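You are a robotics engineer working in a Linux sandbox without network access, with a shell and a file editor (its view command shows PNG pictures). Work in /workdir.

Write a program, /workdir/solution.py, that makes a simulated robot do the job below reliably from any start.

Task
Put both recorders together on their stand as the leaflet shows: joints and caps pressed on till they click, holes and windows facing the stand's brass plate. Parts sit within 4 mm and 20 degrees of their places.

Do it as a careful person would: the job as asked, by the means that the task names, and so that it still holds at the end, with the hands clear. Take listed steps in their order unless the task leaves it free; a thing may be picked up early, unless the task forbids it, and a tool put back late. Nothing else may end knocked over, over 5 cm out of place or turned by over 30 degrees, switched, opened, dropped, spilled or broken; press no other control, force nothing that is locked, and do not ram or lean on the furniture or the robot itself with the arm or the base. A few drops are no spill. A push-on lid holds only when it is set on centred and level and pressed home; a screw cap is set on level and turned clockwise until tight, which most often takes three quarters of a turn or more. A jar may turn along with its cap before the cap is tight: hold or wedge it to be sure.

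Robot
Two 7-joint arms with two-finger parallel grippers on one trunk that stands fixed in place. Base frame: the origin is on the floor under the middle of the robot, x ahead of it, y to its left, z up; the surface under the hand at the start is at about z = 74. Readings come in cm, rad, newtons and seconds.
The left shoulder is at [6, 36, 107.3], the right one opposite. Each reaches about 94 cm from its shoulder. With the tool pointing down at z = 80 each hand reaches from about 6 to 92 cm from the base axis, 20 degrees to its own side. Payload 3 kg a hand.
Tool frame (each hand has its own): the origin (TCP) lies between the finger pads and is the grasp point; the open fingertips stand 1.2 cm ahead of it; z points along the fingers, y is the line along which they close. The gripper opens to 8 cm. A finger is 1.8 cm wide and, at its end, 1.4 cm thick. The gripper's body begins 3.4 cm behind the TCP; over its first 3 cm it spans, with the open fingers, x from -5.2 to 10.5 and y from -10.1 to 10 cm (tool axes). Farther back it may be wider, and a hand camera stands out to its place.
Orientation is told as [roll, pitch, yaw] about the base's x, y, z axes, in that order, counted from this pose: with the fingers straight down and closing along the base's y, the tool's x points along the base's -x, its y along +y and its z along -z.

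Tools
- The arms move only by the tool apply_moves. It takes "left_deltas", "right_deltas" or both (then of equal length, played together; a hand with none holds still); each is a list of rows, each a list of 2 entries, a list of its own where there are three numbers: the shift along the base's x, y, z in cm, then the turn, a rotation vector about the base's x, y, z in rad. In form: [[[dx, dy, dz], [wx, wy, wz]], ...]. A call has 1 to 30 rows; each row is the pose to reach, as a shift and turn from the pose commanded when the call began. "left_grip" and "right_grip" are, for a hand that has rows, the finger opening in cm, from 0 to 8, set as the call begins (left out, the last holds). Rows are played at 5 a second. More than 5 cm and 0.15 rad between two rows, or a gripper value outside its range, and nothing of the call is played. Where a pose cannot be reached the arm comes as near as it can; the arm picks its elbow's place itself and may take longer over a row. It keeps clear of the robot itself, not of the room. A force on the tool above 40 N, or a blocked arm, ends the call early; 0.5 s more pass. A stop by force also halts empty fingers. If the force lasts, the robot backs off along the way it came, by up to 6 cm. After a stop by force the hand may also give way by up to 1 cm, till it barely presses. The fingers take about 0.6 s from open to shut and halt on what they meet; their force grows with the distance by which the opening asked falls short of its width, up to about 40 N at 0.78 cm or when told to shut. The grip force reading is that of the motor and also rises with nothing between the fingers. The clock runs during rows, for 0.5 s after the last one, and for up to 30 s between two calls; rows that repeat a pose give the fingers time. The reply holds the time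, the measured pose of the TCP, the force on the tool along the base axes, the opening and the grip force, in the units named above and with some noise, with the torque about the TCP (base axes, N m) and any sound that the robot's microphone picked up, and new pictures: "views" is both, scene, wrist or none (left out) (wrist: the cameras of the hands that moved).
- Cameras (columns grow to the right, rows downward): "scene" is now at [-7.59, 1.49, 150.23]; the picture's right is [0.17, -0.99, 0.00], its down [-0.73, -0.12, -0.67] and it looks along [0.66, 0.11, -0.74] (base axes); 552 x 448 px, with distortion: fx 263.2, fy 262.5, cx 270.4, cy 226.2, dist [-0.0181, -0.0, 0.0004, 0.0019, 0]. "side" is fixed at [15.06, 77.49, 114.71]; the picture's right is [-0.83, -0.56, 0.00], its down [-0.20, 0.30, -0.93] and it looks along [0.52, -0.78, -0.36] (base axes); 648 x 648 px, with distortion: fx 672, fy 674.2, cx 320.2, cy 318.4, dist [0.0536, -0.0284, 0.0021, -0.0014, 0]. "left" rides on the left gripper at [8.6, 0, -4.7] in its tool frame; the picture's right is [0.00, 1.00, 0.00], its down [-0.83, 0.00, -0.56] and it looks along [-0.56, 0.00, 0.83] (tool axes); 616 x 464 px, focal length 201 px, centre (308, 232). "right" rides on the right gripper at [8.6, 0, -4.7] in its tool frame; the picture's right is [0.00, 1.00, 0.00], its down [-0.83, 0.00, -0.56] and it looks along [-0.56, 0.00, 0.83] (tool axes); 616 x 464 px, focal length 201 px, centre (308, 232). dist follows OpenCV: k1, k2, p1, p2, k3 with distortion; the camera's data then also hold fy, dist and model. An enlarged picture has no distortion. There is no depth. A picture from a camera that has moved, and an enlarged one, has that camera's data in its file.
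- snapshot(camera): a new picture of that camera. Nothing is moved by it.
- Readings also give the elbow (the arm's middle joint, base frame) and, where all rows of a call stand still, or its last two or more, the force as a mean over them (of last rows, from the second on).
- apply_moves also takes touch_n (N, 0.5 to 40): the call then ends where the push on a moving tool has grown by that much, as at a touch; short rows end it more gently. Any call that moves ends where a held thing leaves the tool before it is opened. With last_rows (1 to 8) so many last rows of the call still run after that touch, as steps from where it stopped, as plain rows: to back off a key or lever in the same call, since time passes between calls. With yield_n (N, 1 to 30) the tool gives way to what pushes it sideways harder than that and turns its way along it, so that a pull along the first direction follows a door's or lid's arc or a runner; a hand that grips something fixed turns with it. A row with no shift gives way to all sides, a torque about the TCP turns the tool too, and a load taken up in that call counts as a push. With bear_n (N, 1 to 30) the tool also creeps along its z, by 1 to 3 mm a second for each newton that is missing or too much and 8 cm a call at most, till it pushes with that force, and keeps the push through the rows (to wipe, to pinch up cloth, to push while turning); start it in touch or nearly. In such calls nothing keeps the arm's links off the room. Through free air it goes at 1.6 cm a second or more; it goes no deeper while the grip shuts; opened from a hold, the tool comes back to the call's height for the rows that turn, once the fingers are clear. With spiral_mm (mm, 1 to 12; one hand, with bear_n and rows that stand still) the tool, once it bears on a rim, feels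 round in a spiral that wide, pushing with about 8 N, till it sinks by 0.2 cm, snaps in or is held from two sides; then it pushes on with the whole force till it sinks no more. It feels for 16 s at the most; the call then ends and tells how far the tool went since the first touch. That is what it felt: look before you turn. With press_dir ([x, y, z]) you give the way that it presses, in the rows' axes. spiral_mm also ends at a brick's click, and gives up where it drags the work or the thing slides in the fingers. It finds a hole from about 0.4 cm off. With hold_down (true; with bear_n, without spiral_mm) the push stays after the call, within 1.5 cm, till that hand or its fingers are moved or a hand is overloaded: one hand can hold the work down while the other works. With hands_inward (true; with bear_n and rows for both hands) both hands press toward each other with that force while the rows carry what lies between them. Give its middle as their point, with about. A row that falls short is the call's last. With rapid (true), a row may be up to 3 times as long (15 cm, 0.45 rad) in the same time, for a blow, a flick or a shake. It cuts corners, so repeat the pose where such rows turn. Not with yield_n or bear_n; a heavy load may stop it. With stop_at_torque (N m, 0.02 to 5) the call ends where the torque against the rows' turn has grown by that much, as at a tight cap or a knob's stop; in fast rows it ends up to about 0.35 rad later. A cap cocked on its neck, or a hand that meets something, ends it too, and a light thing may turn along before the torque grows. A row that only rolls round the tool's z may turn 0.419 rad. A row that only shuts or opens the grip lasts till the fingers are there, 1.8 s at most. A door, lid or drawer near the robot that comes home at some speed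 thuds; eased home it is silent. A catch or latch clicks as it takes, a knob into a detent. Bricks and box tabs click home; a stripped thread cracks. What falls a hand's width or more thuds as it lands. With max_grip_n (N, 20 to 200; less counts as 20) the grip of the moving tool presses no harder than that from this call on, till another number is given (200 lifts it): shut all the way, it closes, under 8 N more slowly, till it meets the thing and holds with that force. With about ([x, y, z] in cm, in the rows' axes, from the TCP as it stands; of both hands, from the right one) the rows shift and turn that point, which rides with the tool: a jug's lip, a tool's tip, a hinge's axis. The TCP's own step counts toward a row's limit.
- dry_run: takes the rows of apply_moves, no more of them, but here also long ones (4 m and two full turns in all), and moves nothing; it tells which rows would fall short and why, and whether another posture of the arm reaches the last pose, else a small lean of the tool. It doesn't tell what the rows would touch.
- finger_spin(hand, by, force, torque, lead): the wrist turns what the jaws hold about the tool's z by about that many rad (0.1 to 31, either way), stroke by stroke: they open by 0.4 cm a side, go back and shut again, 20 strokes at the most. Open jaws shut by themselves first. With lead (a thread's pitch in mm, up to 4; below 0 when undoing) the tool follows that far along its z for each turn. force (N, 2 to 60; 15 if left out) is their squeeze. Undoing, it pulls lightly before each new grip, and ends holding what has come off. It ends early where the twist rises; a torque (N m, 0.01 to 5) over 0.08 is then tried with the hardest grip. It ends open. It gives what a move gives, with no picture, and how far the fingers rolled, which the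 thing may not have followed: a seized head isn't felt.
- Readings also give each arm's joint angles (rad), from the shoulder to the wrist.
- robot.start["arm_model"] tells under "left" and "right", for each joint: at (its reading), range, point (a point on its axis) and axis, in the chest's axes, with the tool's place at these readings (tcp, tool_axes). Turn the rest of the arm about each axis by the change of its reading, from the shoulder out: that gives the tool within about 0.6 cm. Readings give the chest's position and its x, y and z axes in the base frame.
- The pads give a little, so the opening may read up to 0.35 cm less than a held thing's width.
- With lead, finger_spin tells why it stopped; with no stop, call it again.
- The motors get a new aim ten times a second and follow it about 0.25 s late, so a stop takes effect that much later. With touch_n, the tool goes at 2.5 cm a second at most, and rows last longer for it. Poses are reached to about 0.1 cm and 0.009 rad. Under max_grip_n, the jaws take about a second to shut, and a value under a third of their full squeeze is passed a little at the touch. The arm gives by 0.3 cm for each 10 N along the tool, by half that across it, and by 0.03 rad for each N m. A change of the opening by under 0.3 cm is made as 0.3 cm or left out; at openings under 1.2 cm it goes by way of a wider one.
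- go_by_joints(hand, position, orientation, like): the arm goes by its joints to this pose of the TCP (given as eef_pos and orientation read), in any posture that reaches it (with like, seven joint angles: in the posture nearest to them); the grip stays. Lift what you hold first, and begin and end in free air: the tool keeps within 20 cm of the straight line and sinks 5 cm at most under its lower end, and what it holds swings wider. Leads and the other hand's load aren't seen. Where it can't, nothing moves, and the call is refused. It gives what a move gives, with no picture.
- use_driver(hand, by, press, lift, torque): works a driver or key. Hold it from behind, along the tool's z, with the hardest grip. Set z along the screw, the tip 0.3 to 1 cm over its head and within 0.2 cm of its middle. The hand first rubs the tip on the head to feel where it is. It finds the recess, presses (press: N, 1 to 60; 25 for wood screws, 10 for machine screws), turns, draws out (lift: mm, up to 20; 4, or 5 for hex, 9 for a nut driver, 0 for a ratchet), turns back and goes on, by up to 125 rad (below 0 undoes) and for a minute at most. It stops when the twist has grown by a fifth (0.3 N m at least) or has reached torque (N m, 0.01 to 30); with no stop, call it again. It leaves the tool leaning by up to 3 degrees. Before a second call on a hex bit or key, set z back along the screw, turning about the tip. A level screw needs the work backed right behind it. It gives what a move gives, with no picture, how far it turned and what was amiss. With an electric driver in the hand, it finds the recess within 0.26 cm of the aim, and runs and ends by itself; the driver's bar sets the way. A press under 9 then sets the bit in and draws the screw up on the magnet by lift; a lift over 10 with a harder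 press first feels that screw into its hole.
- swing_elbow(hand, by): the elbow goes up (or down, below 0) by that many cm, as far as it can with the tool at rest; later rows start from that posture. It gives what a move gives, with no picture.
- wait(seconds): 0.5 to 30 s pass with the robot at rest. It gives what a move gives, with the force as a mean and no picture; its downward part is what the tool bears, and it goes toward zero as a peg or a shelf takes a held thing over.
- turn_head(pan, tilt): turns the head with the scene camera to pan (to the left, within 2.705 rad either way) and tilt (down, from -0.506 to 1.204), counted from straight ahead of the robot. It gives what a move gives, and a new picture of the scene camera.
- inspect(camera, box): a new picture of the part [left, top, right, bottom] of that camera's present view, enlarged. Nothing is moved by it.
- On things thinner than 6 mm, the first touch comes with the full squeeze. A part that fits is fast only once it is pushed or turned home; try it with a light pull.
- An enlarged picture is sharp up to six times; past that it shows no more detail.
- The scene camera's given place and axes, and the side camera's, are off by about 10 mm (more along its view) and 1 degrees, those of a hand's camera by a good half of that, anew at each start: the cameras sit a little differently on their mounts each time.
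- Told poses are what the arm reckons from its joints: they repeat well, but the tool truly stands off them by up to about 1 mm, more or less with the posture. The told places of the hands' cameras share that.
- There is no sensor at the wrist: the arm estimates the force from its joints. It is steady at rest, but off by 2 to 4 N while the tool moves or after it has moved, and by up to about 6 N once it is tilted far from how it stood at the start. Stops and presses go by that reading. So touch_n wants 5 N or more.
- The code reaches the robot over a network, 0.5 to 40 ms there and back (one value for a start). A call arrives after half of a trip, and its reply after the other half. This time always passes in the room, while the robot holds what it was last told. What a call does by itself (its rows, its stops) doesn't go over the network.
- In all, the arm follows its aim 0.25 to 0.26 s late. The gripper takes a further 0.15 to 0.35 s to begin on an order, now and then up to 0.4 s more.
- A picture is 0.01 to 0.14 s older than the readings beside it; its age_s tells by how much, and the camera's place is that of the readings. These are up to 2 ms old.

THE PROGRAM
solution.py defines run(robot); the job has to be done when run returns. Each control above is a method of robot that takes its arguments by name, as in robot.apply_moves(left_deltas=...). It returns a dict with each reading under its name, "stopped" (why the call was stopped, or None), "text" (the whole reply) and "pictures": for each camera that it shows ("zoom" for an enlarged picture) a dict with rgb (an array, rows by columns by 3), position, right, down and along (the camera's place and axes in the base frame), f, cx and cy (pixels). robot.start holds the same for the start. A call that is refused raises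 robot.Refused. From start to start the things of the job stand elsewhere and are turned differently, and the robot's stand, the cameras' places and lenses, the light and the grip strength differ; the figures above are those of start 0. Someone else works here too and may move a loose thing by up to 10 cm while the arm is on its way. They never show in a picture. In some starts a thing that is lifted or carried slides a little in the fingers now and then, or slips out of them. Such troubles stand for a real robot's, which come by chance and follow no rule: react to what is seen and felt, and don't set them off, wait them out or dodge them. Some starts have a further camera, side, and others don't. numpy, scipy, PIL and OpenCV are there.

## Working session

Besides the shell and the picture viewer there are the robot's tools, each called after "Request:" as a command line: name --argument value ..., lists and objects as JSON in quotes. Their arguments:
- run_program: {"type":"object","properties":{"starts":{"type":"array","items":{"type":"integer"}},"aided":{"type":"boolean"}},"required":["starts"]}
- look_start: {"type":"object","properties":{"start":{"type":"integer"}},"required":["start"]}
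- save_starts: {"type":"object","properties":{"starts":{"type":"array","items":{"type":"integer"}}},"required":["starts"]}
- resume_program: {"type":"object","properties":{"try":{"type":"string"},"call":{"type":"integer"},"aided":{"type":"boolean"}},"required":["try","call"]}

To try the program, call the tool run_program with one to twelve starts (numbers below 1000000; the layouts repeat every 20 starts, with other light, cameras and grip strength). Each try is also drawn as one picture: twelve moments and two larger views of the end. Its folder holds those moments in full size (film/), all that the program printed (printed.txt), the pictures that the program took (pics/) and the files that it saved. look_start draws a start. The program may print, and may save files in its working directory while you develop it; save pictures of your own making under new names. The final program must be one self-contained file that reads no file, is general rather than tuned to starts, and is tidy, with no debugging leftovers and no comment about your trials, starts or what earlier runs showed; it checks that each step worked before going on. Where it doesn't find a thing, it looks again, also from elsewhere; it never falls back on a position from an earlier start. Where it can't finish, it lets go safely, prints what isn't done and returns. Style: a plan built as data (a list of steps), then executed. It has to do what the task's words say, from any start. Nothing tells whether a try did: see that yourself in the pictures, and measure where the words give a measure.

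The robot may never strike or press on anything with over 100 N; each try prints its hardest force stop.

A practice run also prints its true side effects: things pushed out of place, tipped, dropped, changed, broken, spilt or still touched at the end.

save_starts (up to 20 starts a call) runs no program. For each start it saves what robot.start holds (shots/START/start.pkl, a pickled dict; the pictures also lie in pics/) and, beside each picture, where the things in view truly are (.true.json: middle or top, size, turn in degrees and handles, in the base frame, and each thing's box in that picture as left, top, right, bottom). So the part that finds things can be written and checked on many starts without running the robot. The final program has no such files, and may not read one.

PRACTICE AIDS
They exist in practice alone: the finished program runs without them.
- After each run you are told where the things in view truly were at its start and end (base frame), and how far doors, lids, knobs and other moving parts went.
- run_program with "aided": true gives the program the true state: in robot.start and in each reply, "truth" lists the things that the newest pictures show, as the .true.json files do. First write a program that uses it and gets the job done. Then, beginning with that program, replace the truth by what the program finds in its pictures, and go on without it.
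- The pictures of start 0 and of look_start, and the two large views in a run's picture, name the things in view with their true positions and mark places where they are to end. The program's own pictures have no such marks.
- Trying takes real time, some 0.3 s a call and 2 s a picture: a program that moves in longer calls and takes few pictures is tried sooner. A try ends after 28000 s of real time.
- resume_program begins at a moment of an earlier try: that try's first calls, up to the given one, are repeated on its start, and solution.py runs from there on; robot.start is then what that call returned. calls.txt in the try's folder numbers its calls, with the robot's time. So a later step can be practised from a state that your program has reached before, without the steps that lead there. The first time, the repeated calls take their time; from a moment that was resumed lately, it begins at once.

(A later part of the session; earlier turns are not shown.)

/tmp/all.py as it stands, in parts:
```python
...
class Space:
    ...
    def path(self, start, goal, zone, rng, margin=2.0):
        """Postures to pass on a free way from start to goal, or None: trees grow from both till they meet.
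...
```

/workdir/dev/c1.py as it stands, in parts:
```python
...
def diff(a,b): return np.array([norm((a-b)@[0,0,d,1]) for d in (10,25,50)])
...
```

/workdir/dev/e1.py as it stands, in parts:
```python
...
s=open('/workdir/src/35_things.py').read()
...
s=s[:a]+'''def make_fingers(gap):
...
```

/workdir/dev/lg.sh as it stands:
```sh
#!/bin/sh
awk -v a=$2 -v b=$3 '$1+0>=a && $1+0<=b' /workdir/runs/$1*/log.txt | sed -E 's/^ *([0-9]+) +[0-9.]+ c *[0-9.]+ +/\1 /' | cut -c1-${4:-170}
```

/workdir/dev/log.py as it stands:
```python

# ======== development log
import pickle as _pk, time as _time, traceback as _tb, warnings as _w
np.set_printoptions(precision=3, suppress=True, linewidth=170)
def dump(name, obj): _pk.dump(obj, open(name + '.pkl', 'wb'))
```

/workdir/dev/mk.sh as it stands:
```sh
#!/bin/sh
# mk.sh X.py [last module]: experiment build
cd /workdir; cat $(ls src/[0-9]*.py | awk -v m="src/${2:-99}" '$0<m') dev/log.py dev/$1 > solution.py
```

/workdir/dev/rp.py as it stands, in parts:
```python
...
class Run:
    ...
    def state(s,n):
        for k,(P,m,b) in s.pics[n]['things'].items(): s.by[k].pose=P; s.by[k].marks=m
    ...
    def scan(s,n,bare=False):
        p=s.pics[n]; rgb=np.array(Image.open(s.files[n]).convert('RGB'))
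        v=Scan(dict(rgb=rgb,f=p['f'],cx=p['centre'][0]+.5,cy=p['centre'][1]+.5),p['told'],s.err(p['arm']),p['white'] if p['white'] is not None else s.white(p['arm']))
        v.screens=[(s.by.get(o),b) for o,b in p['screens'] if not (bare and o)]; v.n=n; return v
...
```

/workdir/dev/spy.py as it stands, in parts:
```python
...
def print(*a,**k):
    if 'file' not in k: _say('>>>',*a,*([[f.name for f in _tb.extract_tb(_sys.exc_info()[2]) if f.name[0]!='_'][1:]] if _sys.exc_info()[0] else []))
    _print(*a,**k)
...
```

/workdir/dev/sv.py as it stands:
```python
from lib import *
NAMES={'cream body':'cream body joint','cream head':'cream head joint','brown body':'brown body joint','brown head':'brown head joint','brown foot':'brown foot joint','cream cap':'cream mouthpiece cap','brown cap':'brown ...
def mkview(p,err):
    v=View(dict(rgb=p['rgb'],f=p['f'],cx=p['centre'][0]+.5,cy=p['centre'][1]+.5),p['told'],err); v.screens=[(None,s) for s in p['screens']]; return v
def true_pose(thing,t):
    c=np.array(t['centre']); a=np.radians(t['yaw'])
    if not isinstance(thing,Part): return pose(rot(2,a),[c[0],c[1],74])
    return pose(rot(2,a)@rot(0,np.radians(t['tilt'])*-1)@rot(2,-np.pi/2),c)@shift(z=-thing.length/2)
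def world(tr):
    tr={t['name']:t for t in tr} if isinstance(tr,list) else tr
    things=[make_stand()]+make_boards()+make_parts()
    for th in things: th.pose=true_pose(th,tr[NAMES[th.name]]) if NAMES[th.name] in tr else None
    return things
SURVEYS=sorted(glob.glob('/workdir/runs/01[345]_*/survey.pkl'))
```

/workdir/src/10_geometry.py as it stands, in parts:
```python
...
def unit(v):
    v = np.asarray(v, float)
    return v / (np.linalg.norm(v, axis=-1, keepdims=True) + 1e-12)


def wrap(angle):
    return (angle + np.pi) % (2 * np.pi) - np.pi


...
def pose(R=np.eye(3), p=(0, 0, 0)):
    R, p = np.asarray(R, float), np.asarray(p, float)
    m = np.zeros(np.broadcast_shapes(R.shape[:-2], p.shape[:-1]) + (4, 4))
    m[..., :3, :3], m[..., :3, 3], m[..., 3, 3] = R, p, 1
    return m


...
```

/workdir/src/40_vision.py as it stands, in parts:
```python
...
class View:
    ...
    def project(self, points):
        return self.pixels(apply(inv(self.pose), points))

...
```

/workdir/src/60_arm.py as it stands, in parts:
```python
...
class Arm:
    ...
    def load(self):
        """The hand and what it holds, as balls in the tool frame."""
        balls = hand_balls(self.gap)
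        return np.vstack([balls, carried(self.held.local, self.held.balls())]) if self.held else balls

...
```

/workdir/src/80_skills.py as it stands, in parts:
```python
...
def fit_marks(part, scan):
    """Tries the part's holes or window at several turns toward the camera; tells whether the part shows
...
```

Request:
run_program --starts '[312,313,314,315,316,317,318,319,320,321,322,323]'

```text
start 312: the program ran to its end; ended at 697 s after 505 calls; force stops 0; side effects: none; picture: runs/030_start312/film.png
truly, at the start (base frame, cm): recorder stand middle [66.8, -11.9, 76.9], turned 19.0 degrees; cream body joint middle [74.3, -40.5, 76.4], turned -87.0 degrees; brown foot joint middle [67.2, 7.4, 77.5], turned -89.0 degrees; cream head joint middle [77.7, -29.3, 76.4], turned -87.0 degrees; cream mouthpiece cap middle [60.7, -28.0, 75.1], turned 8.0 degrees; brown body joint middle [76.4, 20.0, 76.6], turned -90.0 degrees; brown head joint middle [81.1, 11.1, 76.7], turned -90.0 degrees; brown mouthpiece cap middle [85.7, -29.9, 75.8], turned -70.0 degrees; descant parts board middle [76.8, 15.5, 75.3], turned -90.0 degrees; sopranino parts board middle [74.0, -34.5, 75.2], turned -87.0 degrees
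truly, at the end (base frame, cm): recorder stand middle [66.8, -11.9, 76.9], turned 19.0 degrees; cream body joint middle [71.2, -9.6, 85.0], turned 19.0 degrees; brown foot joint middle [61.7, -12.8, 79.5], turned 18.0 degrees; cream head joint middle [71.2, -9.6, 96.6], turned 19.0 degrees; cream mouthpiece cap middle [71.2, -9.6, 100.2], turned -152.0 degrees; brown body joint middle [61.8, -12.8, 90.1], turned 21.0 degrees; brown head joint middle [61.8, -12.7, 103.2], turned 19.0 degrees; brown mouthpiece cap middle [61.8, -12.7, 107.9], turned 103.0 degrees; closet door middle [42.7, -81.6, 105.6], slid to 88.0 (shut 0.0, open 88.0)
truly, parts that move: closet door slides from 0 (shut) to 880 (open) mm: 880 at the start, 880 to 880 on the way, 880 at the end
Done: lay ready (cream cap).
Done: lay ready (brown foot).
Done: lay ready (brown cap).
Done: put on (cream body).
Done: face plate (cream body).
Done: put on (cream head).
Done: put on (cream cap).
Done: put on (brown foot).
Done: face plate (brown foot).
Done: put on (brown body).
Done: face plate (brown body).
Done: put on (brown head).
Done: put on (brown cap).
Done: face plate (cream body).
Done: face plate (brown body).

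start 313: the program ran to its end; ended at 835 s after 593 calls; force stops 0; side effects: none; picture: runs/030_start313/film.png
truly, at the start (base frame, cm): recorder stand middle [71.4, 2.6, 76.9], turned 114.0 degrees; cream body joint middle [73.4, -26.5, 76.4], turned -90.0 degrees; brown foot joint middle [70.1, 25.7, 77.5], turned 108.0 degrees; cream head joint middle [77.4, -15.5, 76.4], turned -90.0 degrees; cream mouthpiece cap middle [81.6, -20.0, 75.7], turned -65.0 degrees; brown body joint middle [73.9, 31.5, 76.6], turned -82.0 degrees; brown head joint middle [79.6, 23.2, 76.7], turned -82.0 degrees; brown mouthpiece cap middle [63.3, -19.3, 76.0], turned 178.0 degrees; sopranino parts board middle [73.5, -20.5, 75.2], turned -90.0 degrees; descant parts board middle [74.7, 27.0, 75.3], turned -82.0 degrees
truly, at the end (base frame, cm): recorder stand middle [71.4, 2.6, 76.9], turned 114.0 degrees; cream body joint middle [68.7, 6.8, 85.0], turned 115.0 degrees; brown foot joint middle [72.7, -2.3, 79.5], turned 115.0 degrees; cream head joint middle [68.7, 6.8, 96.6], turned 114.0 degrees; cream mouthpiece cap middle [68.7, 6.9, 100.2], turned 166.0 degrees; brown body joint middle [72.7, -2.2, 90.1], turned 116.0 degrees; brown head joint middle [72.7, -2.2, 103.2], turned 115.0 degrees; brown mouthpiece cap middle [72.7, -2.2, 108.0], turned 144.0 degrees; closet door middle [42.7, -66.6, 105.6], slid to 88.0 (shut 0.0, open 88.0)
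truly, parts that move: closet door slides from 0 (shut) to 880 (open) mm: 880 at the start, 880 to 880 on the way, 880 at the end
Done: lay ready (cream cap).
Done: lay ready (brown foot).
Done: lay ready (brown cap).
Done: put on (cream body).
Done: face plate (cream body).
Done: put on (cream head).
Done: put on (cream cap).
Done: put on (brown foot).
Done: face plate (brown foot).
Done: put on (brown body).
Done: face plate (brown body).
Done: put on (brown head).
Done: put on (brown cap).
Done: face plate (cream body).
Done: face plate (brown body).

start 314: the program ran to its end; ended at 680 s after 506 calls; force stops 0; side effects: none; picture: runs/030_start314/film.png
truly, at the start (base frame, cm): recorder stand middle [58.5, 4.7, 76.9], turned -157.0 degrees; cream body joint middle [63.4, -21.8, 76.4], turned -88.0 degrees; brown foot joint middle [65.7, 16.6, 75.4], turned 155.0 degrees; cream head joint middle [66.9, -10.6, 76.4], turned -88.0 degrees; cream mouthpiece cap middle [62.7, -17.2, 75.7], turned -39.0 degrees; brown body joint middle [63.6, 36.1, 76.6], turned -101.0 degrees; brown head joint middle [66.5, 26.4, 76.7], turned -101.0 degrees; brown mouthpiece cap middle [51.3, -19.3, 75.8], turned -84.0 degrees; sopranino parts board middle [63.2, -15.8, 75.2], turned -88.0 degrees; descant parts board middle [63.1, 31.6, 75.3], turned -101.0 degrees
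truly, at the end (base frame, cm): recorder stand middle [58.4, 4.7, 76.9], turned -157.0 degrees; cream body joint middle [54.2, 2.0, 85.0], turned -157.0 degrees; brown foot joint middle [63.3, 6.0, 79.5], turned -157.0 degrees; cream head joint middle [54.2, 2.0, 96.6], turned -157.0 degrees; cream mouthpiece cap middle [54.2, 2.0, 100.2], turned -142.0 degrees; brown body joint middle [63.3, 5.9, 90.1], turned -157.0 degrees; brown head joint middle [63.4, 5.9, 103.2], turned -157.0 degrees; brown mouthpiece cap middle [63.4, 5.9, 107.9], turned -46.0 degrees; closet door middle [32.7, -66.6, 105.6], slid to 88.0 (shut 0.0, open 88.0); descant parts board middle [63.1, 31.6, 75.3], turned -101.0 degrees
truly, parts that move: closet door slides from 0 (shut) to 880 (open) mm: 880 at the start, 880 to 880 on the way, 880 at the end
Done: lay ready (cream cap).
Done: lay ready (brown foot).
Done: lay ready (brown cap).
Done: put on (cream body).
Done: face plate (cream body).
Done: put on (cream head).
Done: put on (cream cap).
Done: put on (brown foot).
Done: face plate (brown foot).
Done: put on (brown body).
Done: face plate (brown body).
Done: put on (brown head).
Done: put on (brown cap).
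Done: face plate (cream body).
Done: face plate (brown body).

start 315: the program ran to its end; ended at 1093 s after 795 calls; force stops 0; side effects: none; picture: runs/030_start315/film.png
truly, at the start (base frame, cm): recorder stand middle [70.0, -7.2, 76.9], turned 92.0 degrees; cream body joint middle [68.8, -36.4, 76.4], turned -100.0 degrees; brown foot joint middle [70.6, 26.0, 77.5], turned -170.0 degrees; cream head joint middle [74.7, -26.3, 76.4], turned -100.0 degrees; cream mouthpiece cap middle [76.7, -30.4, 75.7], turned 171.0 degrees; brown body joint middle [69.0, 20.9, 76.6], turned -77.0 degrees; brown head joint middle [75.5, 13.2, 76.7], turned -77.0 degrees; brown mouthpiece cap middle [61.3, -21.6, 76.0], turned -161.0 degrees; sopranino parts board middle [69.9, -30.6, 75.2], turned -100.0 degrees; descant parts board middle [70.3, 16.6, 75.3], turned -77.0 degrees
truly, at the end (base frame, cm): recorder stand middle [69.9, -7.2, 76.9], turned 92.0 degrees; cream body joint middle [69.0, -2.2, 85.0], turned 92.0 degrees; brown foot joint middle [69.3, -12.1, 79.5], turned 101.0 degrees; cream head joint middle [69.0, -2.2, 96.6], turned 95.0 degrees; cream mouthpiece cap middle [69.0, -2.2, 100.2], turned -163.0 degrees; brown body joint middle [69.3, -12.1, 90.1], turned 104.0 degrees; brown head joint middle [69.3, -12.1, 103.2], turned 101.0 degrees; brown mouthpiece cap middle [69.3, -12.1, 108.0], turned -153.0 degrees; closet door middle [37.7, -76.6, 105.6], slid to 88.0 (shut 0.0, open 88.0)
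truly, parts that move: closet door slides from 0 (shut) to 880 (open) mm: 880 at the start, 880 to 880 on the way, 880 at the end
Done: lay ready (cream cap).
Done: lay ready (brown foot).
Done: lay ready (brown cap).
Done: put on (cream body).
Done: face plate (cream body).
Done: put on (cream head).
Done: put on (cream cap).
Done: put on (brown foot).
Done: face plate (brown foot).
Done: put on (brown body).
Done: face plate (brown body).
Done: put on (brown head).
Done: put on (brown cap).
Done: face plate (cream body).
Done: face plate (brown body).

start 316: the program ran to its end; ended at 796 s after 587 calls; force stops 0; side effects: none; picture: runs/030_start316/film.png
truly, at the start (base frame, cm): recorder stand middle [57.7, 2.8, 76.9], turned 4.0 degrees; cream body joint middle [64.4, -27.0, 76.4], turned -92.0 degrees; brown foot joint middle [62.9, 24.2, 77.5], turned 35.0 degrees; cream head joint middle [68.8, -16.1, 76.4], turned -92.0 degrees; cream mouthpiece cap middle [68.6, -12.0, 75.7], turned -54.0 degrees; brown body joint middle [66.9, 33.5, 76.6], turned -84.0 degrees; brown head joint middle [72.4, 25.0, 76.7], turned -84.0 degrees; brown mouthpiece cap middle [55.2, -17.5, 76.0], turned 178.0 degrees; descant parts board middle [67.6, 29.0, 75.3], turned -84.0 degrees; sopranino parts board middle [64.7, -21.0, 75.2], turned -92.0 degrees; blue paint bottle middle [98.0, 33.1, 81.8], turned -68.0 degrees; yellow paint bottle middle [96.8, 41.3, 81.8], turned -82.0 degrees
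truly, at the end (base frame, cm): recorder stand middle [57.7, 2.8, 76.9], turned 4.0 degrees; cream body joint middle [62.6, 4.0, 85.0], turned 4.0 degrees; brown foot joint middle [52.6, 3.3, 79.5], turned 5.0 degrees; cream head joint middle [62.6, 4.0, 96.6], turned 4.0 degrees; cream mouthpiece cap middle [62.6, 4.0, 100.2], turned 170.0 degrees; brown body joint middle [52.6, 3.3, 90.1], turned 6.0 degrees; brown head joint middle [52.5, 3.3, 103.2], turned 4.0 degrees; brown mouthpiece cap middle [52.5, 3.3, 108.0], turned -146.0 degrees; closet door middle [32.7, -66.6, 105.6], slid to 88.0 (shut 0.0, open 88.0)
truly, parts that move: closet door slides from 0 (shut) to 880 (open) mm: 880 at the start, 880 to 880 on the way, 880 at the end
Done: lay ready (cream cap).
Done: lay ready (brown foot).
Done: lay ready (brown cap).
Done: put on (cream body).
Done: face plate (cream body).
Done: put on (cream head).
Done: put on (cream cap).
Done: put on (brown foot).
Done: face plate (brown foot).
Done: put on (brown body).
Done: face plate (brown body).
Done: put on (brown head).
Done: put on (brown cap).
Done: face plate (cream body).
Done: face plate (brown body).

start 317: the program ran to its end; ended at 652 s after 500 calls; force stops 0; side effects: none; picture: runs/030_start317/film.png
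truly, at the start (base frame, cm): recorder stand middle [64.8, 2.8, 76.9], turned -20.0 degrees; cream body joint middle [64.6, -27.6, 76.4], turned -90.0 degrees; brown foot joint middle [61.1, 37.6, 75.4], turned 27.0 degrees; cream head joint middle [68.6, -16.5, 76.4], turned -90.0 degrees; cream mouthpiece cap middle [50.6, -21.6, 75.1], turned 24.0 degrees; brown body joint middle [65.3, 29.1, 76.6], turned -78.0 degrees; brown head joint middle [71.8, 21.4, 76.7], turned -77.0 degrees; brown mouthpiece cap middle [73.5, -22.9, 76.0], turned 22.0 degrees; sopranino parts board middle [64.6, -21.6, 75.2], turned -90.0 degrees; descant parts board middle [66.6, 24.8, 75.3], turned -78.0 degrees; recorder leaflet middle [92.9, -1.4, 87.3], turned -89.0 degrees
truly, at the end (base frame, cm): recorder stand middle [64.8, 2.8, 76.9], turned -20.0 degrees; cream body joint middle [69.8, 1.7, 85.0], turned -21.0 degrees; brown foot joint middle [60.4, 5.3, 79.5], turned -20.0 degrees; cream head joint middle [69.8, 1.7, 96.6], turned -20.0 degrees; cream mouthpiece cap middle [69.8, 1.7, 100.2], turned 19.0 degrees; brown body joint middle [60.4, 5.3, 90.1], turned -20.0 degrees; brown head joint middle [60.4, 5.3, 103.2], turned -20.0 degrees; brown mouthpiece cap middle [60.4, 5.3, 107.9], turned 175.0 degrees; closet door middle [32.7, -71.6, 105.6], slid to 88.0 (shut 0.0, open 88.0)
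truly, parts that move: closet door slides from 0 (shut) to 880 (open) mm: 880 at the start, 880 to 880 on the way, 880 at the end
Done: lay ready (cream cap).
Done: lay ready (brown foot).
Done: lay ready (brown cap).
Done: put on (cream body).
Done: face plate (cream body).
Done: put on (cream head).
Done: put on (cream cap).
Done: put on (brown foot).
Done: face plate (brown foot).
Done: put on (brown body).
Done: face plate (brown body).
Done: put on (brown head).
Done: put on (brown cap).
Done: face plate (cream body).
Done: face plate (brown body).

start 318: the program ran to its end; ended at 719 s after 537 calls; force stops 0; side effects: none; picture: runs/030_start318/film.png
truly, at the start (base frame, cm): recorder stand middle [63.7, -4.1, 76.9], turned -155.0 degrees; cream body joint middle [63.5, -37.3, 76.4], turned -88.0 degrees; brown foot joint middle [61.1, 10.0, 77.5], turned -119.0 degrees; cream head joint middle [67.1, -26.1, 76.4], turned -88.0 degrees; cream mouthpiece cap middle [51.5, -25.5, 75.5], turned 75.0 degrees; brown body joint middle [69.0, 23.4, 76.6], turned -87.0 degrees; brown head joint middle [74.2, 14.7, 76.7], turned -87.0 degrees; brown mouthpiece cap middle [59.8, -21.1, 75.8], turned 25.0 degrees; sopranino parts board middle [63.3, -31.3, 75.2], turned -88.0 degrees; descant parts board middle [69.6, 18.9, 75.3], turned -87.0 degrees
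truly, at the end (base frame, cm): recorder stand middle [63.7, -4.1, 76.9], turned -155.0 degrees; cream body joint middle [59.5, -7.0, 85.0], turned -155.0 degrees; brown foot joint middle [68.6, -2.7, 79.5], turned -154.0 degrees; cream head joint middle [59.5, -7.0, 96.6], turned -159.0 degrees; cream mouthpiece cap middle [59.5, -7.0, 100.2], turned -96.0 degrees; brown body joint middle [68.6, -2.7, 90.1], turned -154.0 degrees; brown head joint middle [68.7, -2.8, 103.2], turned -159.0 degrees; brown mouthpiece cap middle [68.7, -2.8, 107.9], turned -1.0 degrees; closet door middle [32.7, -76.6, 105.6], slid to 88.0 (shut 0.0, open 88.0)
truly, parts that move: closet door slides from 0 (shut) to 880 (open) mm: 880 at the start, 880 to 880 on the way, 880 at the end
Done: lay ready (cream cap).
Done: lay ready (brown foot).
Done: lay ready (brown cap).
Done: put on (cream body).
Done: face plate (cream body).
Done: put on (cream head).
cream cap: the cream cap is not where it was
cream cap: the cream cap is not where it was
Done: put on (cream cap).
Done: put on (brown foot).
Done: face plate (brown foot).
Done: put on (brown body).
Done: face plate (brown body).
Done: put on (brown head).
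brown cap: the brown cap slipped out of the fingers
Done: put on (brown cap).
Done: face plate (cream body).
Done: face plate (brown body).

start 319: the program ran to its end; ended at 692 s after 514 calls; force stops 0; side effects: none; picture: runs/030_start319/film.png
truly, at the start (base frame, cm): recorder stand middle [59.9, -0.7, 76.9], turned 146.0 degrees; cream body joint middle [60.4, -32.5, 76.4], turned -80.0 degrees; brown foot joint middle [57.0, 22.1, 77.5], turned -130.0 degrees; cream head joint middle [62.5, -21.0, 76.4], turned -80.0 degrees; cream mouthpiece cap middle [47.6, -21.6, 75.7], turned 146.0 degrees; brown body joint middle [61.5, 28.2, 76.6], turned -78.0 degrees; brown head joint middle [67.9, 20.4, 76.7], turned -78.0 degrees; brown mouthpiece cap middle [55.1, -21.5, 76.0], turned 107.0 degrees; descant parts board middle [62.8, 23.9, 75.3], turned -78.0 degrees; sopranino parts board middle [59.4, -26.6, 75.2], turned -80.0 degrees; blue paint bottle middle [93.0, 28.1, 81.8], turned -68.0 degrees; yellow paint bottle middle [91.8, 36.3, 81.8], turned -82.0 degrees; recorder leaflet middle [88.1, -1.3, 87.3], turned -88.0 degrees
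truly, at the end (base frame, cm): recorder stand middle [59.9, -0.7, 76.9], turned 146.0 degrees; cream body joint middle [55.3, 1.5, 85.0], turned 146.0 degrees; brown foot joint middle [63.5, -4.2, 79.5], turned 145.0 degrees; cream head joint middle [55.3, 1.5, 96.7], turned 148.0 degrees; cream mouthpiece cap middle [55.3, 1.4, 100.2], turned -39.0 degrees; brown body joint middle [63.5, -4.1, 90.1], turned 146.0 degrees; brown head joint middle [63.6, -4.2, 103.2], turned 146.0 degrees; brown mouthpiece cap middle [63.6, -4.2, 108.0], turned -161.0 degrees; closet door middle [27.7, -71.6, 105.6], slid to 88.0 (shut 0.0, open 88.0); sopranino parts board middle [59.4, -26.5, 75.2], turned -81.0 degrees
truly, parts that move: closet door slides from 0 (shut) to 880 (open) mm: 880 at the start, 880 to 880 on the way, 880 at the end
Done: lay ready (cream cap).
Done: lay ready (brown foot).
Done: lay ready (brown cap).
Done: put on (cream body).
Done: face plate (cream body).
Done: put on (cream head).
Done: put on (cream cap).
Done: put on (brown foot).
Done: face plate (brown foot).
Done: put on (brown body).
Done: face plate (brown body).
Done: put on (brown head).
Done: put on (brown cap).
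Done: face plate (cream body).
Done: face plate (brown body).

start 320: the program ran to its end; ended at 630 s after 475 calls; force stops 0; side effects: none; picture: runs/030_start320/film.png
truly, at the start (base frame, cm): recorder stand middle [56.7, 8.6, 76.9], turned -55.0 degrees; cream body joint middle [63.3, -22.5, 76.4], turned -89.0 degrees; brown foot joint middle [52.2, 27.3, 77.5], turned -106.0 degrees; cream head joint middle [67.1, -11.4, 76.4], turned -89.0 degrees; cream mouthpiece cap middle [73.1, -7.1, 75.7], turned 98.0 degrees; brown body joint middle [63.4, 38.9, 76.6], turned -94.0 degrees; brown head joint middle [67.5, 29.6, 76.7], turned -93.0 degrees; brown mouthpiece cap middle [56.6, -7.2, 76.0], turned 46.0 degrees; descant parts board middle [63.4, 34.4, 75.3], turned -94.0 degrees; sopranino parts board middle [63.3, -16.5, 75.2], turned -89.0 degrees
truly, at the end (base frame, cm): recorder stand middle [56.7, 8.6, 76.9], turned -55.0 degrees; cream body joint middle [60.2, 4.9, 85.0], turned -55.0 degrees; brown foot joint middle [54.5, 13.1, 79.5], turned -53.0 degrees; cream head joint middle [60.2, 4.9, 96.6], turned -56.0 degrees; cream mouthpiece cap middle [60.2, 4.9, 100.2], turned 155.0 degrees; brown body joint middle [54.5, 13.1, 90.1], turned -52.0 degrees; brown head joint middle [54.5, 13.0, 103.2], turned -53.0 degrees; brown mouthpiece cap middle [54.5, 13.0, 108.0], turned -26.0 degrees; closet door middle [32.7, -61.6, 105.6], slid to 88.0 (shut 0.0, open 88.0); descant parts board middle [63.4, 34.5, 75.3], turned -94.0 degrees
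truly, parts that move: closet door slides from 0 (shut) to 880 (open) mm: 880 at the start, 880 to 880 on the way, 880 at the end
Done: lay ready (cream cap).
Done: lay ready (brown foot).
Done: lay ready (brown cap).
Done: put on (cream body).
Done: face plate (cream body).
Done: put on (cream head).
Done: put on (cream cap).
Done: put on (brown foot).
Done: face plate (brown foot).
Done: put on (brown body).
Done: face plate (brown body).
Done: put on (brown head).
Done: put on (brown cap).
Done: face plate (cream body).
Done: face plate (brown body).

start 321: the program ran to its end; ended at 736 s after 548 calls; force stops 0; side effects: none; picture: runs/030_start321/film.png
truly, at the start (base frame, cm): recorder stand middle [71.3, 5.0, 76.9], turned 33.0 degrees; cream body joint middle [76.2, -26.0, 76.4], turned -72.0 degrees; brown foot joint middle [71.4, 37.1, 77.5], turned -19.0 degrees; cream head joint middle [76.7, -14.3, 76.4], turned -72.0 degrees; cream mouthpiece cap middle [73.5, -7.4, 75.1], turned 79.0 degrees; brown body joint middle [74.2, 32.6, 76.6], turned -90.0 degrees; brown head joint middle [78.9, 23.6, 76.7], turned -90.0 degrees; brown mouthpiece cap middle [77.6, -8.1, 75.8], turned -171.0 degrees; descant parts board middle [74.5, 28.1, 75.3], turned -90.0 degrees; sopranino parts board middle [74.5, -20.3, 75.2], turned -72.0 degrees
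truly, at the end (base frame, cm): recorder stand middle [71.3, 5.0, 76.9], turned 33.0 degrees; cream body joint middle [75.1, 8.3, 85.0], turned 32.0 degrees; brown foot joint middle [66.6, 3.0, 79.5], turned 31.0 degrees; cream head joint middle [75.0, 8.3, 96.7], turned 29.0 degrees; cream mouthpiece cap middle [75.0, 8.3, 100.3], turned -41.0 degrees; brown body joint middle [66.6, 3.0, 90.1], turned 34.0 degrees; brown head joint middle [66.6, 3.0, 103.2], turned 32.0 degrees; brown mouthpiece cap middle [66.6, 3.0, 107.9], turned -129.0 degrees; closet door middle [42.7, -66.6, 105.6], slid to 88.0 (shut 0.0, open 88.0)
truly, parts that move: closet door slides from 0 (shut) to 880 (open) mm: 880 at the start, 880 to 880 on the way, 880 at the end
Done: lay ready (cream cap).
Done: lay ready (brown foot).
Done: lay ready (brown cap).
Done: put on (cream body).
Done: face plate (cream body).
Done: put on (cream head).
Done: put on (cream cap).
Done: put on (brown foot).
Done: face plate (brown foot).
Done: put on (brown body).
Done: face plate (brown body).
Done: put on (brown head).
Done: put on (brown cap).
Done: face plate (cream body).
Done: face plate (brown body).

start 322: the program ran to its end; ended at 724 s after 538 calls; force stops 0; side effects: none; picture: runs/030_start322/film.png
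truly, at the start (base frame, cm): recorder stand middle [75.6, 2.2, 76.9], turned -16.0 degrees; cream body joint middle [75.3, -33.0, 76.4], turned -85.0 degrees; brown foot joint middle [69.9, 17.8, 77.5], turned -132.0 degrees; cream head joint middle [78.3, -21.7, 76.4], turned -85.0 degrees; cream mouthpiece cap middle [79.2, -16.3, 75.5], turned -18.0 degrees; brown body joint middle [78.8, 29.5, 76.6], turned -96.0 degrees; brown head joint middle [82.4, 20.0, 76.7], turned -96.0 degrees; brown mouthpiece cap middle [65.1, -25.8, 76.0], turned 100.0 degrees; descant parts board middle [78.6, 24.9, 75.3], turned -96.0 degrees; sopranino parts board middle [74.8, -27.1, 75.2], turned -85.0 degrees
truly, at the end (base frame, cm): recorder stand middle [75.6, 2.2, 76.9], turned -16.0 degrees; cream body joint middle [80.7, 1.5, 85.0], turned -17.0 degrees; brown foot joint middle [71.1, 4.4, 79.5], turned -19.0 degrees; cream head joint middle [80.7, 1.5, 96.6], turned -16.0 degrees; cream mouthpiece cap middle [80.7, 1.5, 100.2], turned -156.0 degrees; brown body joint middle [71.1, 4.4, 90.1], turned -16.0 degrees; brown head joint middle [71.1, 4.3, 103.2], turned -16.0 degrees; brown mouthpiece cap middle [71.1, 4.3, 108.0], turned 88.0 degrees; closet door middle [42.7, -71.6, 105.6], slid to 88.0 (shut 0.0, open 88.0)
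truly, parts that move: closet door slides from 0 (shut) to 880 (open) mm: 880 at the start, 880 to 880 on the way, 880 at the end
Done: lay ready (cream cap).
Done: lay ready (brown foot).
Done: lay ready (brown cap).
Done: put on (cream body).
Done: face plate (cream body).
Done: put on (cream head).
cream cap: the cream cap is not where it was
cream cap: the cream cap is not where it was
Done: put on (cream cap).
Done: put on (brown foot).
Done: face plate (brown foot).
Done: put on (brown body).
Done: face plate (brown body).
Done: put on (brown head).
Done: put on (brown cap).
Done: face plate (cream body).
Done: face plate (brown body).

start 323: the program ran to its end; ended at 725 s after 546 calls; force stops 0; side effects: none; picture: runs/030_start323/film.png
truly, at the start (base frame, cm): recorder stand middle [59.4, 8.4, 76.9], turned 0.0 degrees; cream body joint middle [61.1, -28.0, 76.4], turned -78.0 degrees; brown foot joint middle [66.2, 16.9, 75.4], turned -15.0 degrees; cream head joint middle [62.8, -16.5, 76.4], turned -78.0 degrees; cream mouthpiece cap middle [70.0, -20.8, 75.7], turned 159.0 degrees; brown body joint middle [59.8, 36.4, 76.6], turned -102.0 degrees; brown head joint middle [62.5, 26.7, 76.7], turned -102.0 degrees; brown mouthpiece cap middle [52.8, -16.5, 76.0], turned -120.0 degrees; descant parts board middle [59.2, 31.9, 75.3], turned -102.0 degrees; sopranino parts board middle [59.9, -22.2, 75.2], turned -78.0 degrees; recorder leaflet middle [87.0, 2.4, 87.3], turned -86.0 degrees; blue paint bottle middle [93.0, 33.1, 81.8], turned -68.0 degrees; yellow paint bottle middle [91.8, 41.3, 81.8], turned -82.0 degrees
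truly, at the end (base frame, cm): recorder stand middle [59.4, 8.4, 76.9], turned 0.0 degrees; cream body joint middle [64.4, 9.2, 85.0], turned -3.0 degrees; brown foot joint middle [54.5, 9.2, 79.5], turned 3.0 degrees; cream head joint middle [64.4, 9.2, 96.6], turned 1.0 degrees; cream mouthpiece cap middle [64.4, 9.2, 100.2], turned -165.0 degrees; brown body joint middle [54.4, 9.3, 90.1], turned -1.0 degrees; brown head joint middle [54.4, 9.3, 103.2], turned 0.0 degrees; brown mouthpiece cap middle [54.4, 9.4, 108.0], turned -149.0 degrees; closet door middle [27.7, -66.6, 105.6], slid to 88.0 (shut 0.0, open 88.0); descant parts board middle [59.2, 32.0, 75.3], turned -102.0 degrees
truly, parts that move: closet door slides from 0 (shut) to 880 (open) mm: 880 at the start, 880 to 880 on the way, 880 at the end
Done: lay ready (cream cap).
Done: lay ready (brown foot).
Done: lay ready (brown cap).
Done: put on (cream body).
Done: face plate (cream body).
Done: put on (cream head).
Done: put on (cream cap).
Done: put on (brown foot).
Done: face plate (brown foot).
Done: put on (brown body).
Done: face plate (brown body).
Done: put on (brown head).
Done: put on (brown cap).
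Done: face plate (cream body).
Done: face plate (brown body).
```

View /workdir/runs/030_start315/film.png

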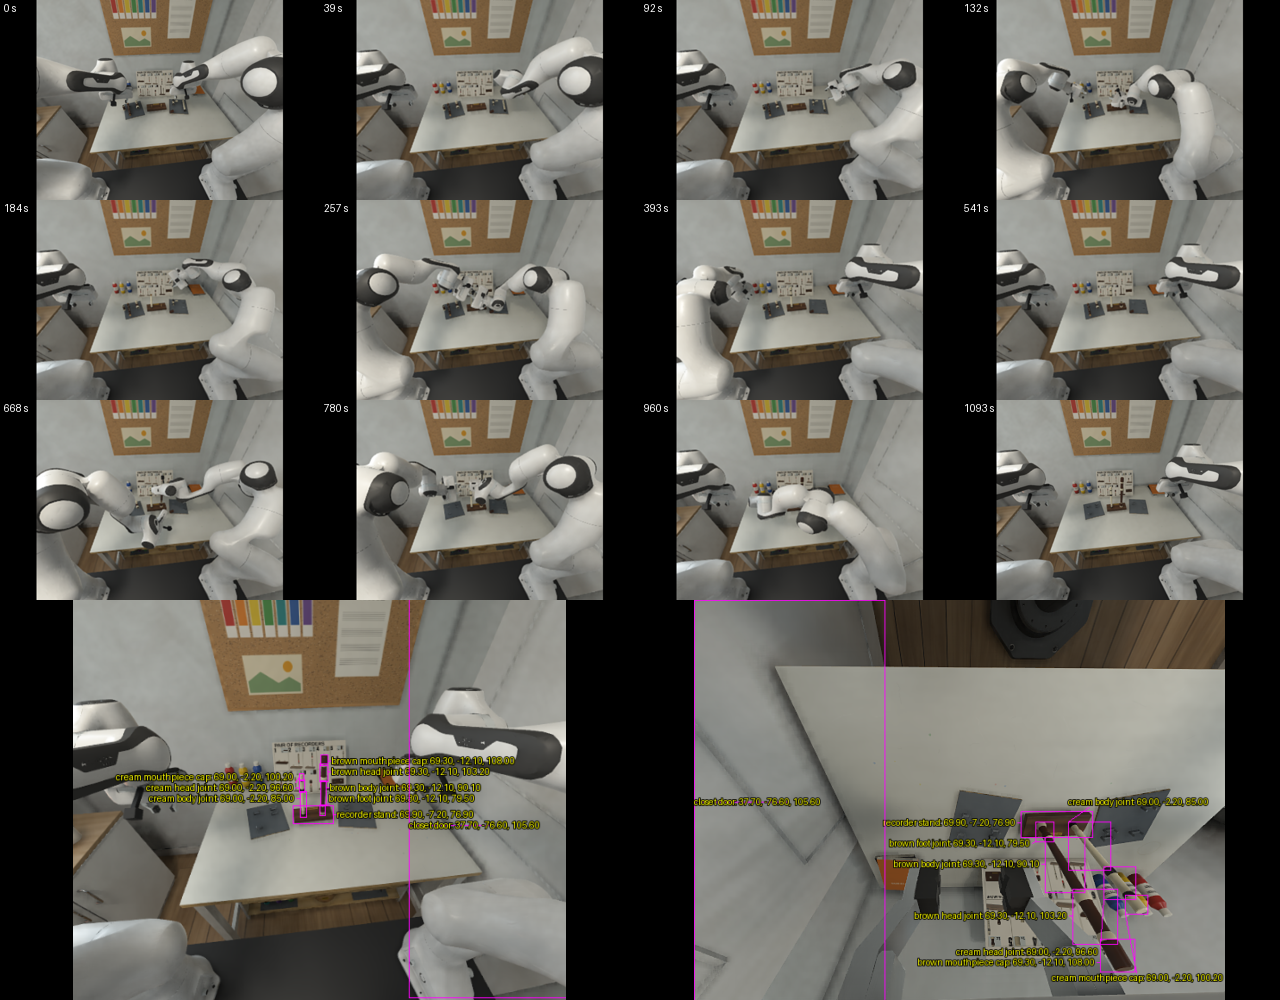

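```bash
cd /workdir; cp solution.py dev/final_030.py; ls runs/030_start315/film runs/030_start315/pics | tail -22 | tr '\n' ' '; tail -60 runs/030_start315/calls.txt | awk '{printf "%s:%s ",$1,substr($4,1,4)}'
```

```text
828_zoom.json 828_zoom.png 835_zoom.json 835_zoom.png 839_zoom.json 839_zoom.png 840_zoom.json 840_zoom.png 841_zoom.json 841_zoom.png 844_zoom.json 844_zoom.png 845_zoom.json 845_zoom.png 846_zoom.json 846_zoom.png 849_zoom.json 849_zoom.png 850_zoom.json 850_zoom.png 851_zoom.json 851_zoom.png 736:appl 737:go_b 738:go_b 739:go_b 740:appl 741:insp 742:appl 743:insp 744:appl 745:appl 746:appl 747:appl 748:appl 749:insp 750:go_b 751:go_b 752:go_b 753:insp 754:insp 755:insp 756:go_b 757:insp 758:insp 759:go_b 760:insp 761:insp 762:insp 763:appl 764:go_b 765:go_b 766:go_b 767:appl 768:insp 769:appl 770:insp 771:appl 772:appl 773:appl 774:appl 775:appl 776:insp 777:go_b 778:go_b 779:go_b 780:insp 781:insp 782:insp 783:go_b 784:go_b 785:insp 786:insp 787:insp 788:go_b 789:go_b 790:insp 791:insp 792:insp 793:go_b 794:go_b 795:go_b 
```

```bash
cd /workdir; sh dev/mk.sh spy.py
```

```text
(no output)
```

Request:
run_program --starts '[315,335]' --aided true

```text
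start 315: the program ran to its end; ended at 797 s after 577 calls; force stops 0; side effects: none; picture: runs/031_start315/film.png
truly, at the start (base frame, cm): recorder stand middle [70.0, -7.2, 76.9], turned 92.0 degrees; cream body joint middle [68.8, -36.4, 76.4], turned -100.0 degrees; brown foot joint middle [70.6, 26.0, 77.5], turned -170.0 degrees; cream head joint middle [74.7, -26.3, 76.4], turned -100.0 degrees; cream mouthpiece cap middle [76.7, -30.4, 75.7], turned 171.0 degrees; brown body joint middle [69.0, 20.9, 76.6], turned -77.0 degrees; brown head joint middle [75.5, 13.2, 76.7], turned -77.0 degrees; brown mouthpiece cap middle [61.3, -21.6, 76.0], turned -161.0 degrees; sopranino parts board middle [69.9, -30.6, 75.2], turned -100.0 degrees; descant parts board middle [70.3, 16.6, 75.3], turned -77.0 degrees
truly, at the end (base frame, cm): recorder stand middle [70.0, -7.2, 76.9], turned 92.0 degrees; cream body joint middle [69.0, -2.3, 85.0], turned 91.0 degrees; brown foot joint middle [69.3, -12.3, 79.5], turned 88.0 degrees; cream head joint middle [69.0, -2.3, 96.6], turned 91.0 degrees; cream mouthpiece cap middle [69.0, -2.3, 100.2], turned 167.0 degrees; brown body joint middle [69.4, -12.2, 90.1], turned 92.0 degrees; brown head joint middle [69.4, -12.2, 103.2], turned 94.0 degrees; brown mouthpiece cap middle [69.4, -12.2, 107.9], turned -178.0 degrees; closet door middle [37.7, -76.6, 105.6], slid to 88.0 (shut 0.0, open 88.0)
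truly, parts that move: closet door slides from 0 (shut) to 880 (open) mm: 880 at the start, 880 to 880 on the way, 880 at the end
Done: lay ready (cream cap).
Done: lay ready (brown foot).
Done: lay ready (brown cap).
Done: put on (cream body).
Done: face plate (cream body).
Done: put on (cream head).
Done: put on (cream cap).
Done: put on (brown foot).
Done: face plate (brown foot).
Done: put on (brown body).
Done: face plate (brown body).
Done: put on (brown head).
Done: put on (brown cap).
Done: face plate (cream body).
Done: face plate (brown body).

start 335: the program ran to its end; ended at 849 s after 632 calls; force stops 0; side effects: none; picture: runs/031_start335/film.png
truly, at the start (base frame, cm): recorder stand middle [70.0, -7.2, 76.9], turned 92.0 degrees; cream body joint middle [68.8, -36.4, 76.4], turned -100.0 degrees; brown foot joint middle [70.6, 26.0, 77.5], turned -170.0 degrees; cream head joint middle [74.7, -26.3, 76.4], turned -100.0 degrees; cream mouthpiece cap middle [76.7, -30.4, 75.7], turned 171.0 degrees; brown body joint middle [69.0, 20.9, 76.6], turned -77.0 degrees; brown head joint middle [75.5, 13.2, 76.7], turned -77.0 degrees; brown mouthpiece cap middle [61.3, -21.6, 76.0], turned -161.0 degrees; sopranino parts board middle [69.9, -30.6, 75.2], turned -100.0 degrees; descant parts board middle [70.3, 16.6, 75.3], turned -77.0 degrees
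truly, at the end (base frame, cm): recorder stand middle [70.0, -7.2, 76.9], turned 92.0 degrees; cream body joint middle [69.0, -2.3, 85.0], turned 100.0 degrees; brown foot joint middle [69.3, -12.2, 79.5], turned 89.0 degrees; cream head joint middle [69.0, -2.3, 96.6], turned 97.0 degrees; cream mouthpiece cap middle [69.0, -2.3, 100.2], turned 170.0 degrees; brown body joint middle [69.3, -12.2, 90.1], turned 95.0 degrees; brown head joint middle [69.3, -12.2, 103.2], turned 92.0 degrees; brown mouthpiece cap middle [69.3, -12.2, 108.0], turned -163.0 degrees; closet door middle [37.7, -76.6, 105.6], slid to 88.0 (shut 0.0, open 88.0)
truly, parts that move: closet door slides from 0 (shut) to 880 (open) mm: 880 at the start, 880 to 880 on the way, 880 at the end
Done: lay ready (cream cap).
Done: lay ready (brown foot).
Done: lay ready (brown cap).
Done: put on (cream body).
Done: face plate (cream body).
Done: put on (cream head).
Done: put on (cream cap).
brown foot: the brown foot slipped out of the fingers
Done: put on (brown foot).
Done: face plate (brown foot).
Done: put on (brown body).
Done: face plate (brown body).
Done: put on (brown head).
Done: put on (brown cap).
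Done: face plate (cream body).
Done: face plate (brown body).
```

```bash
cd /workdir; for d in runs/031*; do echo $d; grep -h "look_at_marks:\|turn_on_peg\|plan_turning\|face_plate" $d/log.txt | sed -E 's/err \[[^]]*\] tilt [0-9]+\/[0-9]+//g; s/^ *([0-9]+) +[0-9.]+ c *[0-9.]+ +/\1 /; s/(cream|brown) //g' | cut -c1-130; done
```

```text
runs/031_start315
101 face_plate CREAM BODY
106 look_at_marks: body SEEN -121  yaw -1
106 turn_on_peg 121
106 plan_turning: 60
123 look_at_marks: body SEEN -61  yaw -1
123 turn_on_peg 61
123 plan_turning: 61
142 look_at_marks: body SEEN -2  yaw -1
329 face_plate BROWN FOOT
337 look_at_marks: foot SEEN -1  yaw 2
411 face_plate BROWN BODY
427 look_at_marks: foot SEEN -2  yaw 2 | body SEEN -4  yaw -4
551 face_plate CREAM BODY
557 look_at_marks: body SEEN -4  yaw -3 | head SEEN -6  yaw -5
557 face_plate BROWN BODY
574 look_at_marks: foot True -2  yaw 2 | body SEEN -1  yaw -1 | head SEEN -6  yaw -8
runs/031_start335
103 face_plate CREAM BODY
109 look_at_marks: body SEEN -120  yaw -0
109 turn_on_peg 120
109 plan_turning: 60
127 look_at_marks: body SEEN -61  yaw -1
127 turn_on_peg 61
127 plan_turning: 61
143 look_at_marks: body SEEN -2  yaw -3
371 face_plate BROWN FOOT
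390 look_at_marks: foot SEEN -6  yaw -3
464 face_plate BROWN BODY
473 look_at_marks: foot SEEN -7  yaw -4 | body SEEN -3  yaw -6
596 face_plate CREAM BODY
602 look_at_marks: body SEEN -12  yaw -5 | head SEEN -17  yaw -7
602 turn_on_peg 15
602 plan_turning: 15
624 look_at_marks: body SEEN 6  yaw -2 | head SEEN 2  yaw -3
624 face_plate BROWN BODY
629 look_at_marks: foot SEEN -7  yaw -4 | body SEEN -2  yaw -5 | head SEEN -9  yaw -9
```

```bash
cd /workdir/dev; cat rp.py | head -40; cat > m5.py <<'EOF'
from rp import *
rng=np.random.default_rng(0); rows=[]
for d in (sorted(glob.glob('/workdir/runs/02[789]_*'))+sorted(glob.glob('/workdir/runs/03[1-9]_*')))[int(sys.argv[1])::2]:
    if not os.path.exists(d+'/pics.pkl'): continue
    R=Run(os.path.basename(d))
    for n,p in R.pics.items():
        if 'look_at_marks' not in p['stack'] or 'watch_stand' in p['stack']: continue
        R.state(n); sc=R.scan(n); mid=np.array(sc.rgb.shape[1::-1])/2
        parts=[t for t in R.parts if p['things'][t.name][2]=='stand' and t.keyed]
        part=min(parts,key=lambda t:norm(sc.project(t.ends).mean(0)-mid)+.2*abs(norm(np.diff(sc.project(t.ends),axis=0))-400))
        tr=p['truth'].get(NAMES[part.name])
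        if not tr or n-tr['n']>3: continue
        true=np.radians(tr['yaw'])-np.pi/2
        part.marks=False
        shows,way=fit_marks(part,sc)
        e=sc.pose[:3,3]-part.middle
        view=np.degrees(wrap(np.arctan2(e[1],e[0])-true)); el=np.degrees(np.arcsin(unit(e)[2]))
        err=np.nan if way is None else np.degrees(wrap(np.arctan2(way[1],way[0])-true))
        rows.append((part.name,view,el,norm(e),err,d[-12:],n))
pickle.dump(rows,open('/tmp/m%s.pkl'%sys.argv[1],'wb'))
EOF
cat lib.py | head -20; (python m5.py 0 & python m5.py 1; wait); cat > m6.py <<'EOF'
import pickle,numpy as np,cv2
rows=sum((pickle.load(open('/tmp/m%d.pkl'%k,'rb')) for k in (0,1)),[])
for name in sorted({r[0] for r in rows}):
    a=np.array([r[1:5] for r in rows if r[0]==name]); print(name,len(a))
    for lo,hi in zip((-180,-75,-60,-45,-25,0,25,45,60,75),(-75,-60,-45,-25,0,25,45,60,75,180)):
        b=a[(a[:,0]>=lo)&(a[:,0]<hi)]; e=b[:,3][np.isfinite(b[:,3])]
        if len(b): print('   ',lo,hi,len(e),'/',len(b), '%.1f +- %.1f max %.0f'%(e.mean(),e.std(),abs(e).max()) if len(e) else '')
EOF
python m6.py
```

```text
"""rebuild scans of a logged run"""
from sv import *
import os
def run_dir(r): return sorted(glob.glob('/workdir/runs/'+r+'*'))[0] if not os.path.isdir('/workdir/runs/'+r) else '/workdir/runs/'+r
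class Run:
    def __init__(s,r):
        s.d=run_dir(r); s.pics={p['n']:p for p in pickle.load(open(s.d+'/pics.pkl','rb'))}
        fs=sorted(glob.glob(s.d+'/pics/*_zoom.png'),key=lambda f:int(os.path.basename(f).split('_')[0])); s.files=dict(zip(s.pics,fs[len(fs)-len(s.pics):]))
        s.stand,s.boards,s.parts=make_stand(),make_boards(),make_parts(); s.things=[s.stand,*s.boards,*s.parts]; s.by={t.name:t for t in s.things}
    def state(s,n):
        for k,(P,m,b) in s.pics[n]['things'].items(): s.by[k].pose=P; s.by[k].marks=m
    def white(s,arm): return next(p['white'] for p in s.pics.values() if p['arm']==arm and p['white'] is not None)
    def err(s,arm): return [p['error'] for p in s.pics.values() if p['arm']==arm][-1].copy()
    def scan(s,n,bare=False):
        p=s.pics[n]; rgb=np.array(Image.open(s.files[n]).convert('RGB'))
        v=Scan(dict(rgb=rgb,f=p['f'],cx=p['centre'][0]+.5,cy=p['centre'][1]+.5),p['told'],s.err(p['arm']),p['white'] if p['white'] is not None else s.white(p['arm']))
        v.screens=[(s.by.get(o),b) for o,b in p['screens'] if not (bare and o)]; v.n=n; return v
    def show(s,ns,cols=2,w=616,state=True,things=None):
        ims=[]
        for n in ns:
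            if state: s.state(n)
            im=overlay(s.scan(n),[t for t in things or s.things if t.pose is not None]); cv2.putText(im,str(n),(4,14),0,.5,(255,255,0)); ims.append(im)
        sheet(ims,cols=cols,w=w)
if __name__=='__main__':
    Run(sys.argv[1]).show([int(a) for a in sys.argv[2:]],cols=2 if len(sys.argv)<7 else 3,w=616 if len(sys.argv)<7 else 500)
import glob,pickle,sys,time,warnings
warnings.simplefilter('ignore')
for _f in sorted(glob.glob('/workdir/src/[0-9]*.py')): exec(compile(open(_f).read(),_f,'exec'))
from PIL import Image
np.set_printoptions(precision=3,suppress=True,linewidth=170)
def overlay(view,bodies,scale=1,reach=.1,gamma=.75):
    im=(255*(np.clip(view.rgb,0,255)/255.)**gamma).astype(np.uint8); im=cv2.resize(im,None,fx=scale,fy=scale,interpolation=cv2.INTER_CUBIC)
    for b in bodies:
        l=Lines(view,b,reach)
        if not len(l.points): continue
        off,tr=l.matched(np.zeros(len(l.points)),np.maximum(2.5,.035/l.size))
        for p,n,t in zip(l.start,l.normal,tr):
            a=((p+.5)*scale-.5); tt=n[::-1]*[1,-1]*2
            cv2.line(im,tuple(np.rint((a-tt)*16).astype(int)),tuple(np.rint((a+tt)*16).astype(int)),(0,255,0) if t>.2 else (255,0,0),1,cv2.LINE_AA,4)
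    return im
def sheet(ims,out='/tmp/a.png',cols=3,w=616):
    h=int(w*464/616); W=Image.new('RGB',(cols*w,((len(ims)+cols-1)//cols)*h))
    for i,im in enumerate(ims):
        im=Image.fromarray(im); im.thumbnail((w,h),Image.LANCZOS); W.paste(im,((i%cols)*w,(i//cols)*h))
    W.save(out)
brown body 101
    -180 -75 0 / 2 
    -75 -60 4 / 7 -4.3 +- 1.8 max 6
    -45 -25 7 / 7 0.4 +- 0.8 max 1
    -25 0 35 / 35 -0.1 +- 0.9 max 4
    0 25 36 / 36 -0.4 +- 0.4 max 2
    25 45 8 / 8 -1.1 +- 0.4 max 2
    45 60 1 / 1 -1.7 +- 0.0 max 2
    60 75 2 / 2 6.6 +- 2.1 max 9
    75 180 0 / 3 
brown foot 218
    -180 -75 0 / 7 
    -75 -60 4 / 10 -3.9 +- 0.3 max 4
    -60 -45 4 / 5 1.5 +- 0.5 max 2
    -45 -25 19 / 20 0.8 +- 0.5 max 2
    -25 0 53 / 53 0.0 +- 0.4 max 1
    0 25 80 / 80 -0.5 +- 0.5 max 2
    25 45 26 / 26 -1.6 +- 0.4 max 3
    45 60 2 / 4 -1.9 +- 0.1 max 2
    60 75 0 / 3 
    75 180 0 / 10 
brown head 34
    -180 -75 0 / 1 
    -75 -60 3 / 3 -8.6 +- 0.7 max 9
    -25 0 15 / 15 -0.7 +- 0.7 max 2
    0 25 13 / 13 -0.4 +- 0.7 max 2
    45 60 1 / 1 5.2 +- 0.0 max 5
    75 180 0 / 1 
cream body 87
    -75 -60 2 / 2 -5.5 +- 0.5 max 6
    -60 -45 5 / 5 -3.1 +- 0.3 max 3
    -45 -25 5 / 5 -1.9 +- 0.5 max 3
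    -25 0 36 / 36 -0.4 +- 0.4 max 1
    0 25 38 / 38 -0.2 +- 0.5 max 1
    75 180 0 / 1 
cream head 33
    -75 -60 1 / 1 -7.0 +- 0.0 max 7
    -60 -45 1 / 1 -4.8 +- 0.0 max 5
    -45 -25 2 / 2 -3.4 +- 0.1 max 4
    -25 0 9 / 9 -0.1 +- 0.6 max 1
    0 25 20 / 20 0.1 +- 0.4 max 1
```

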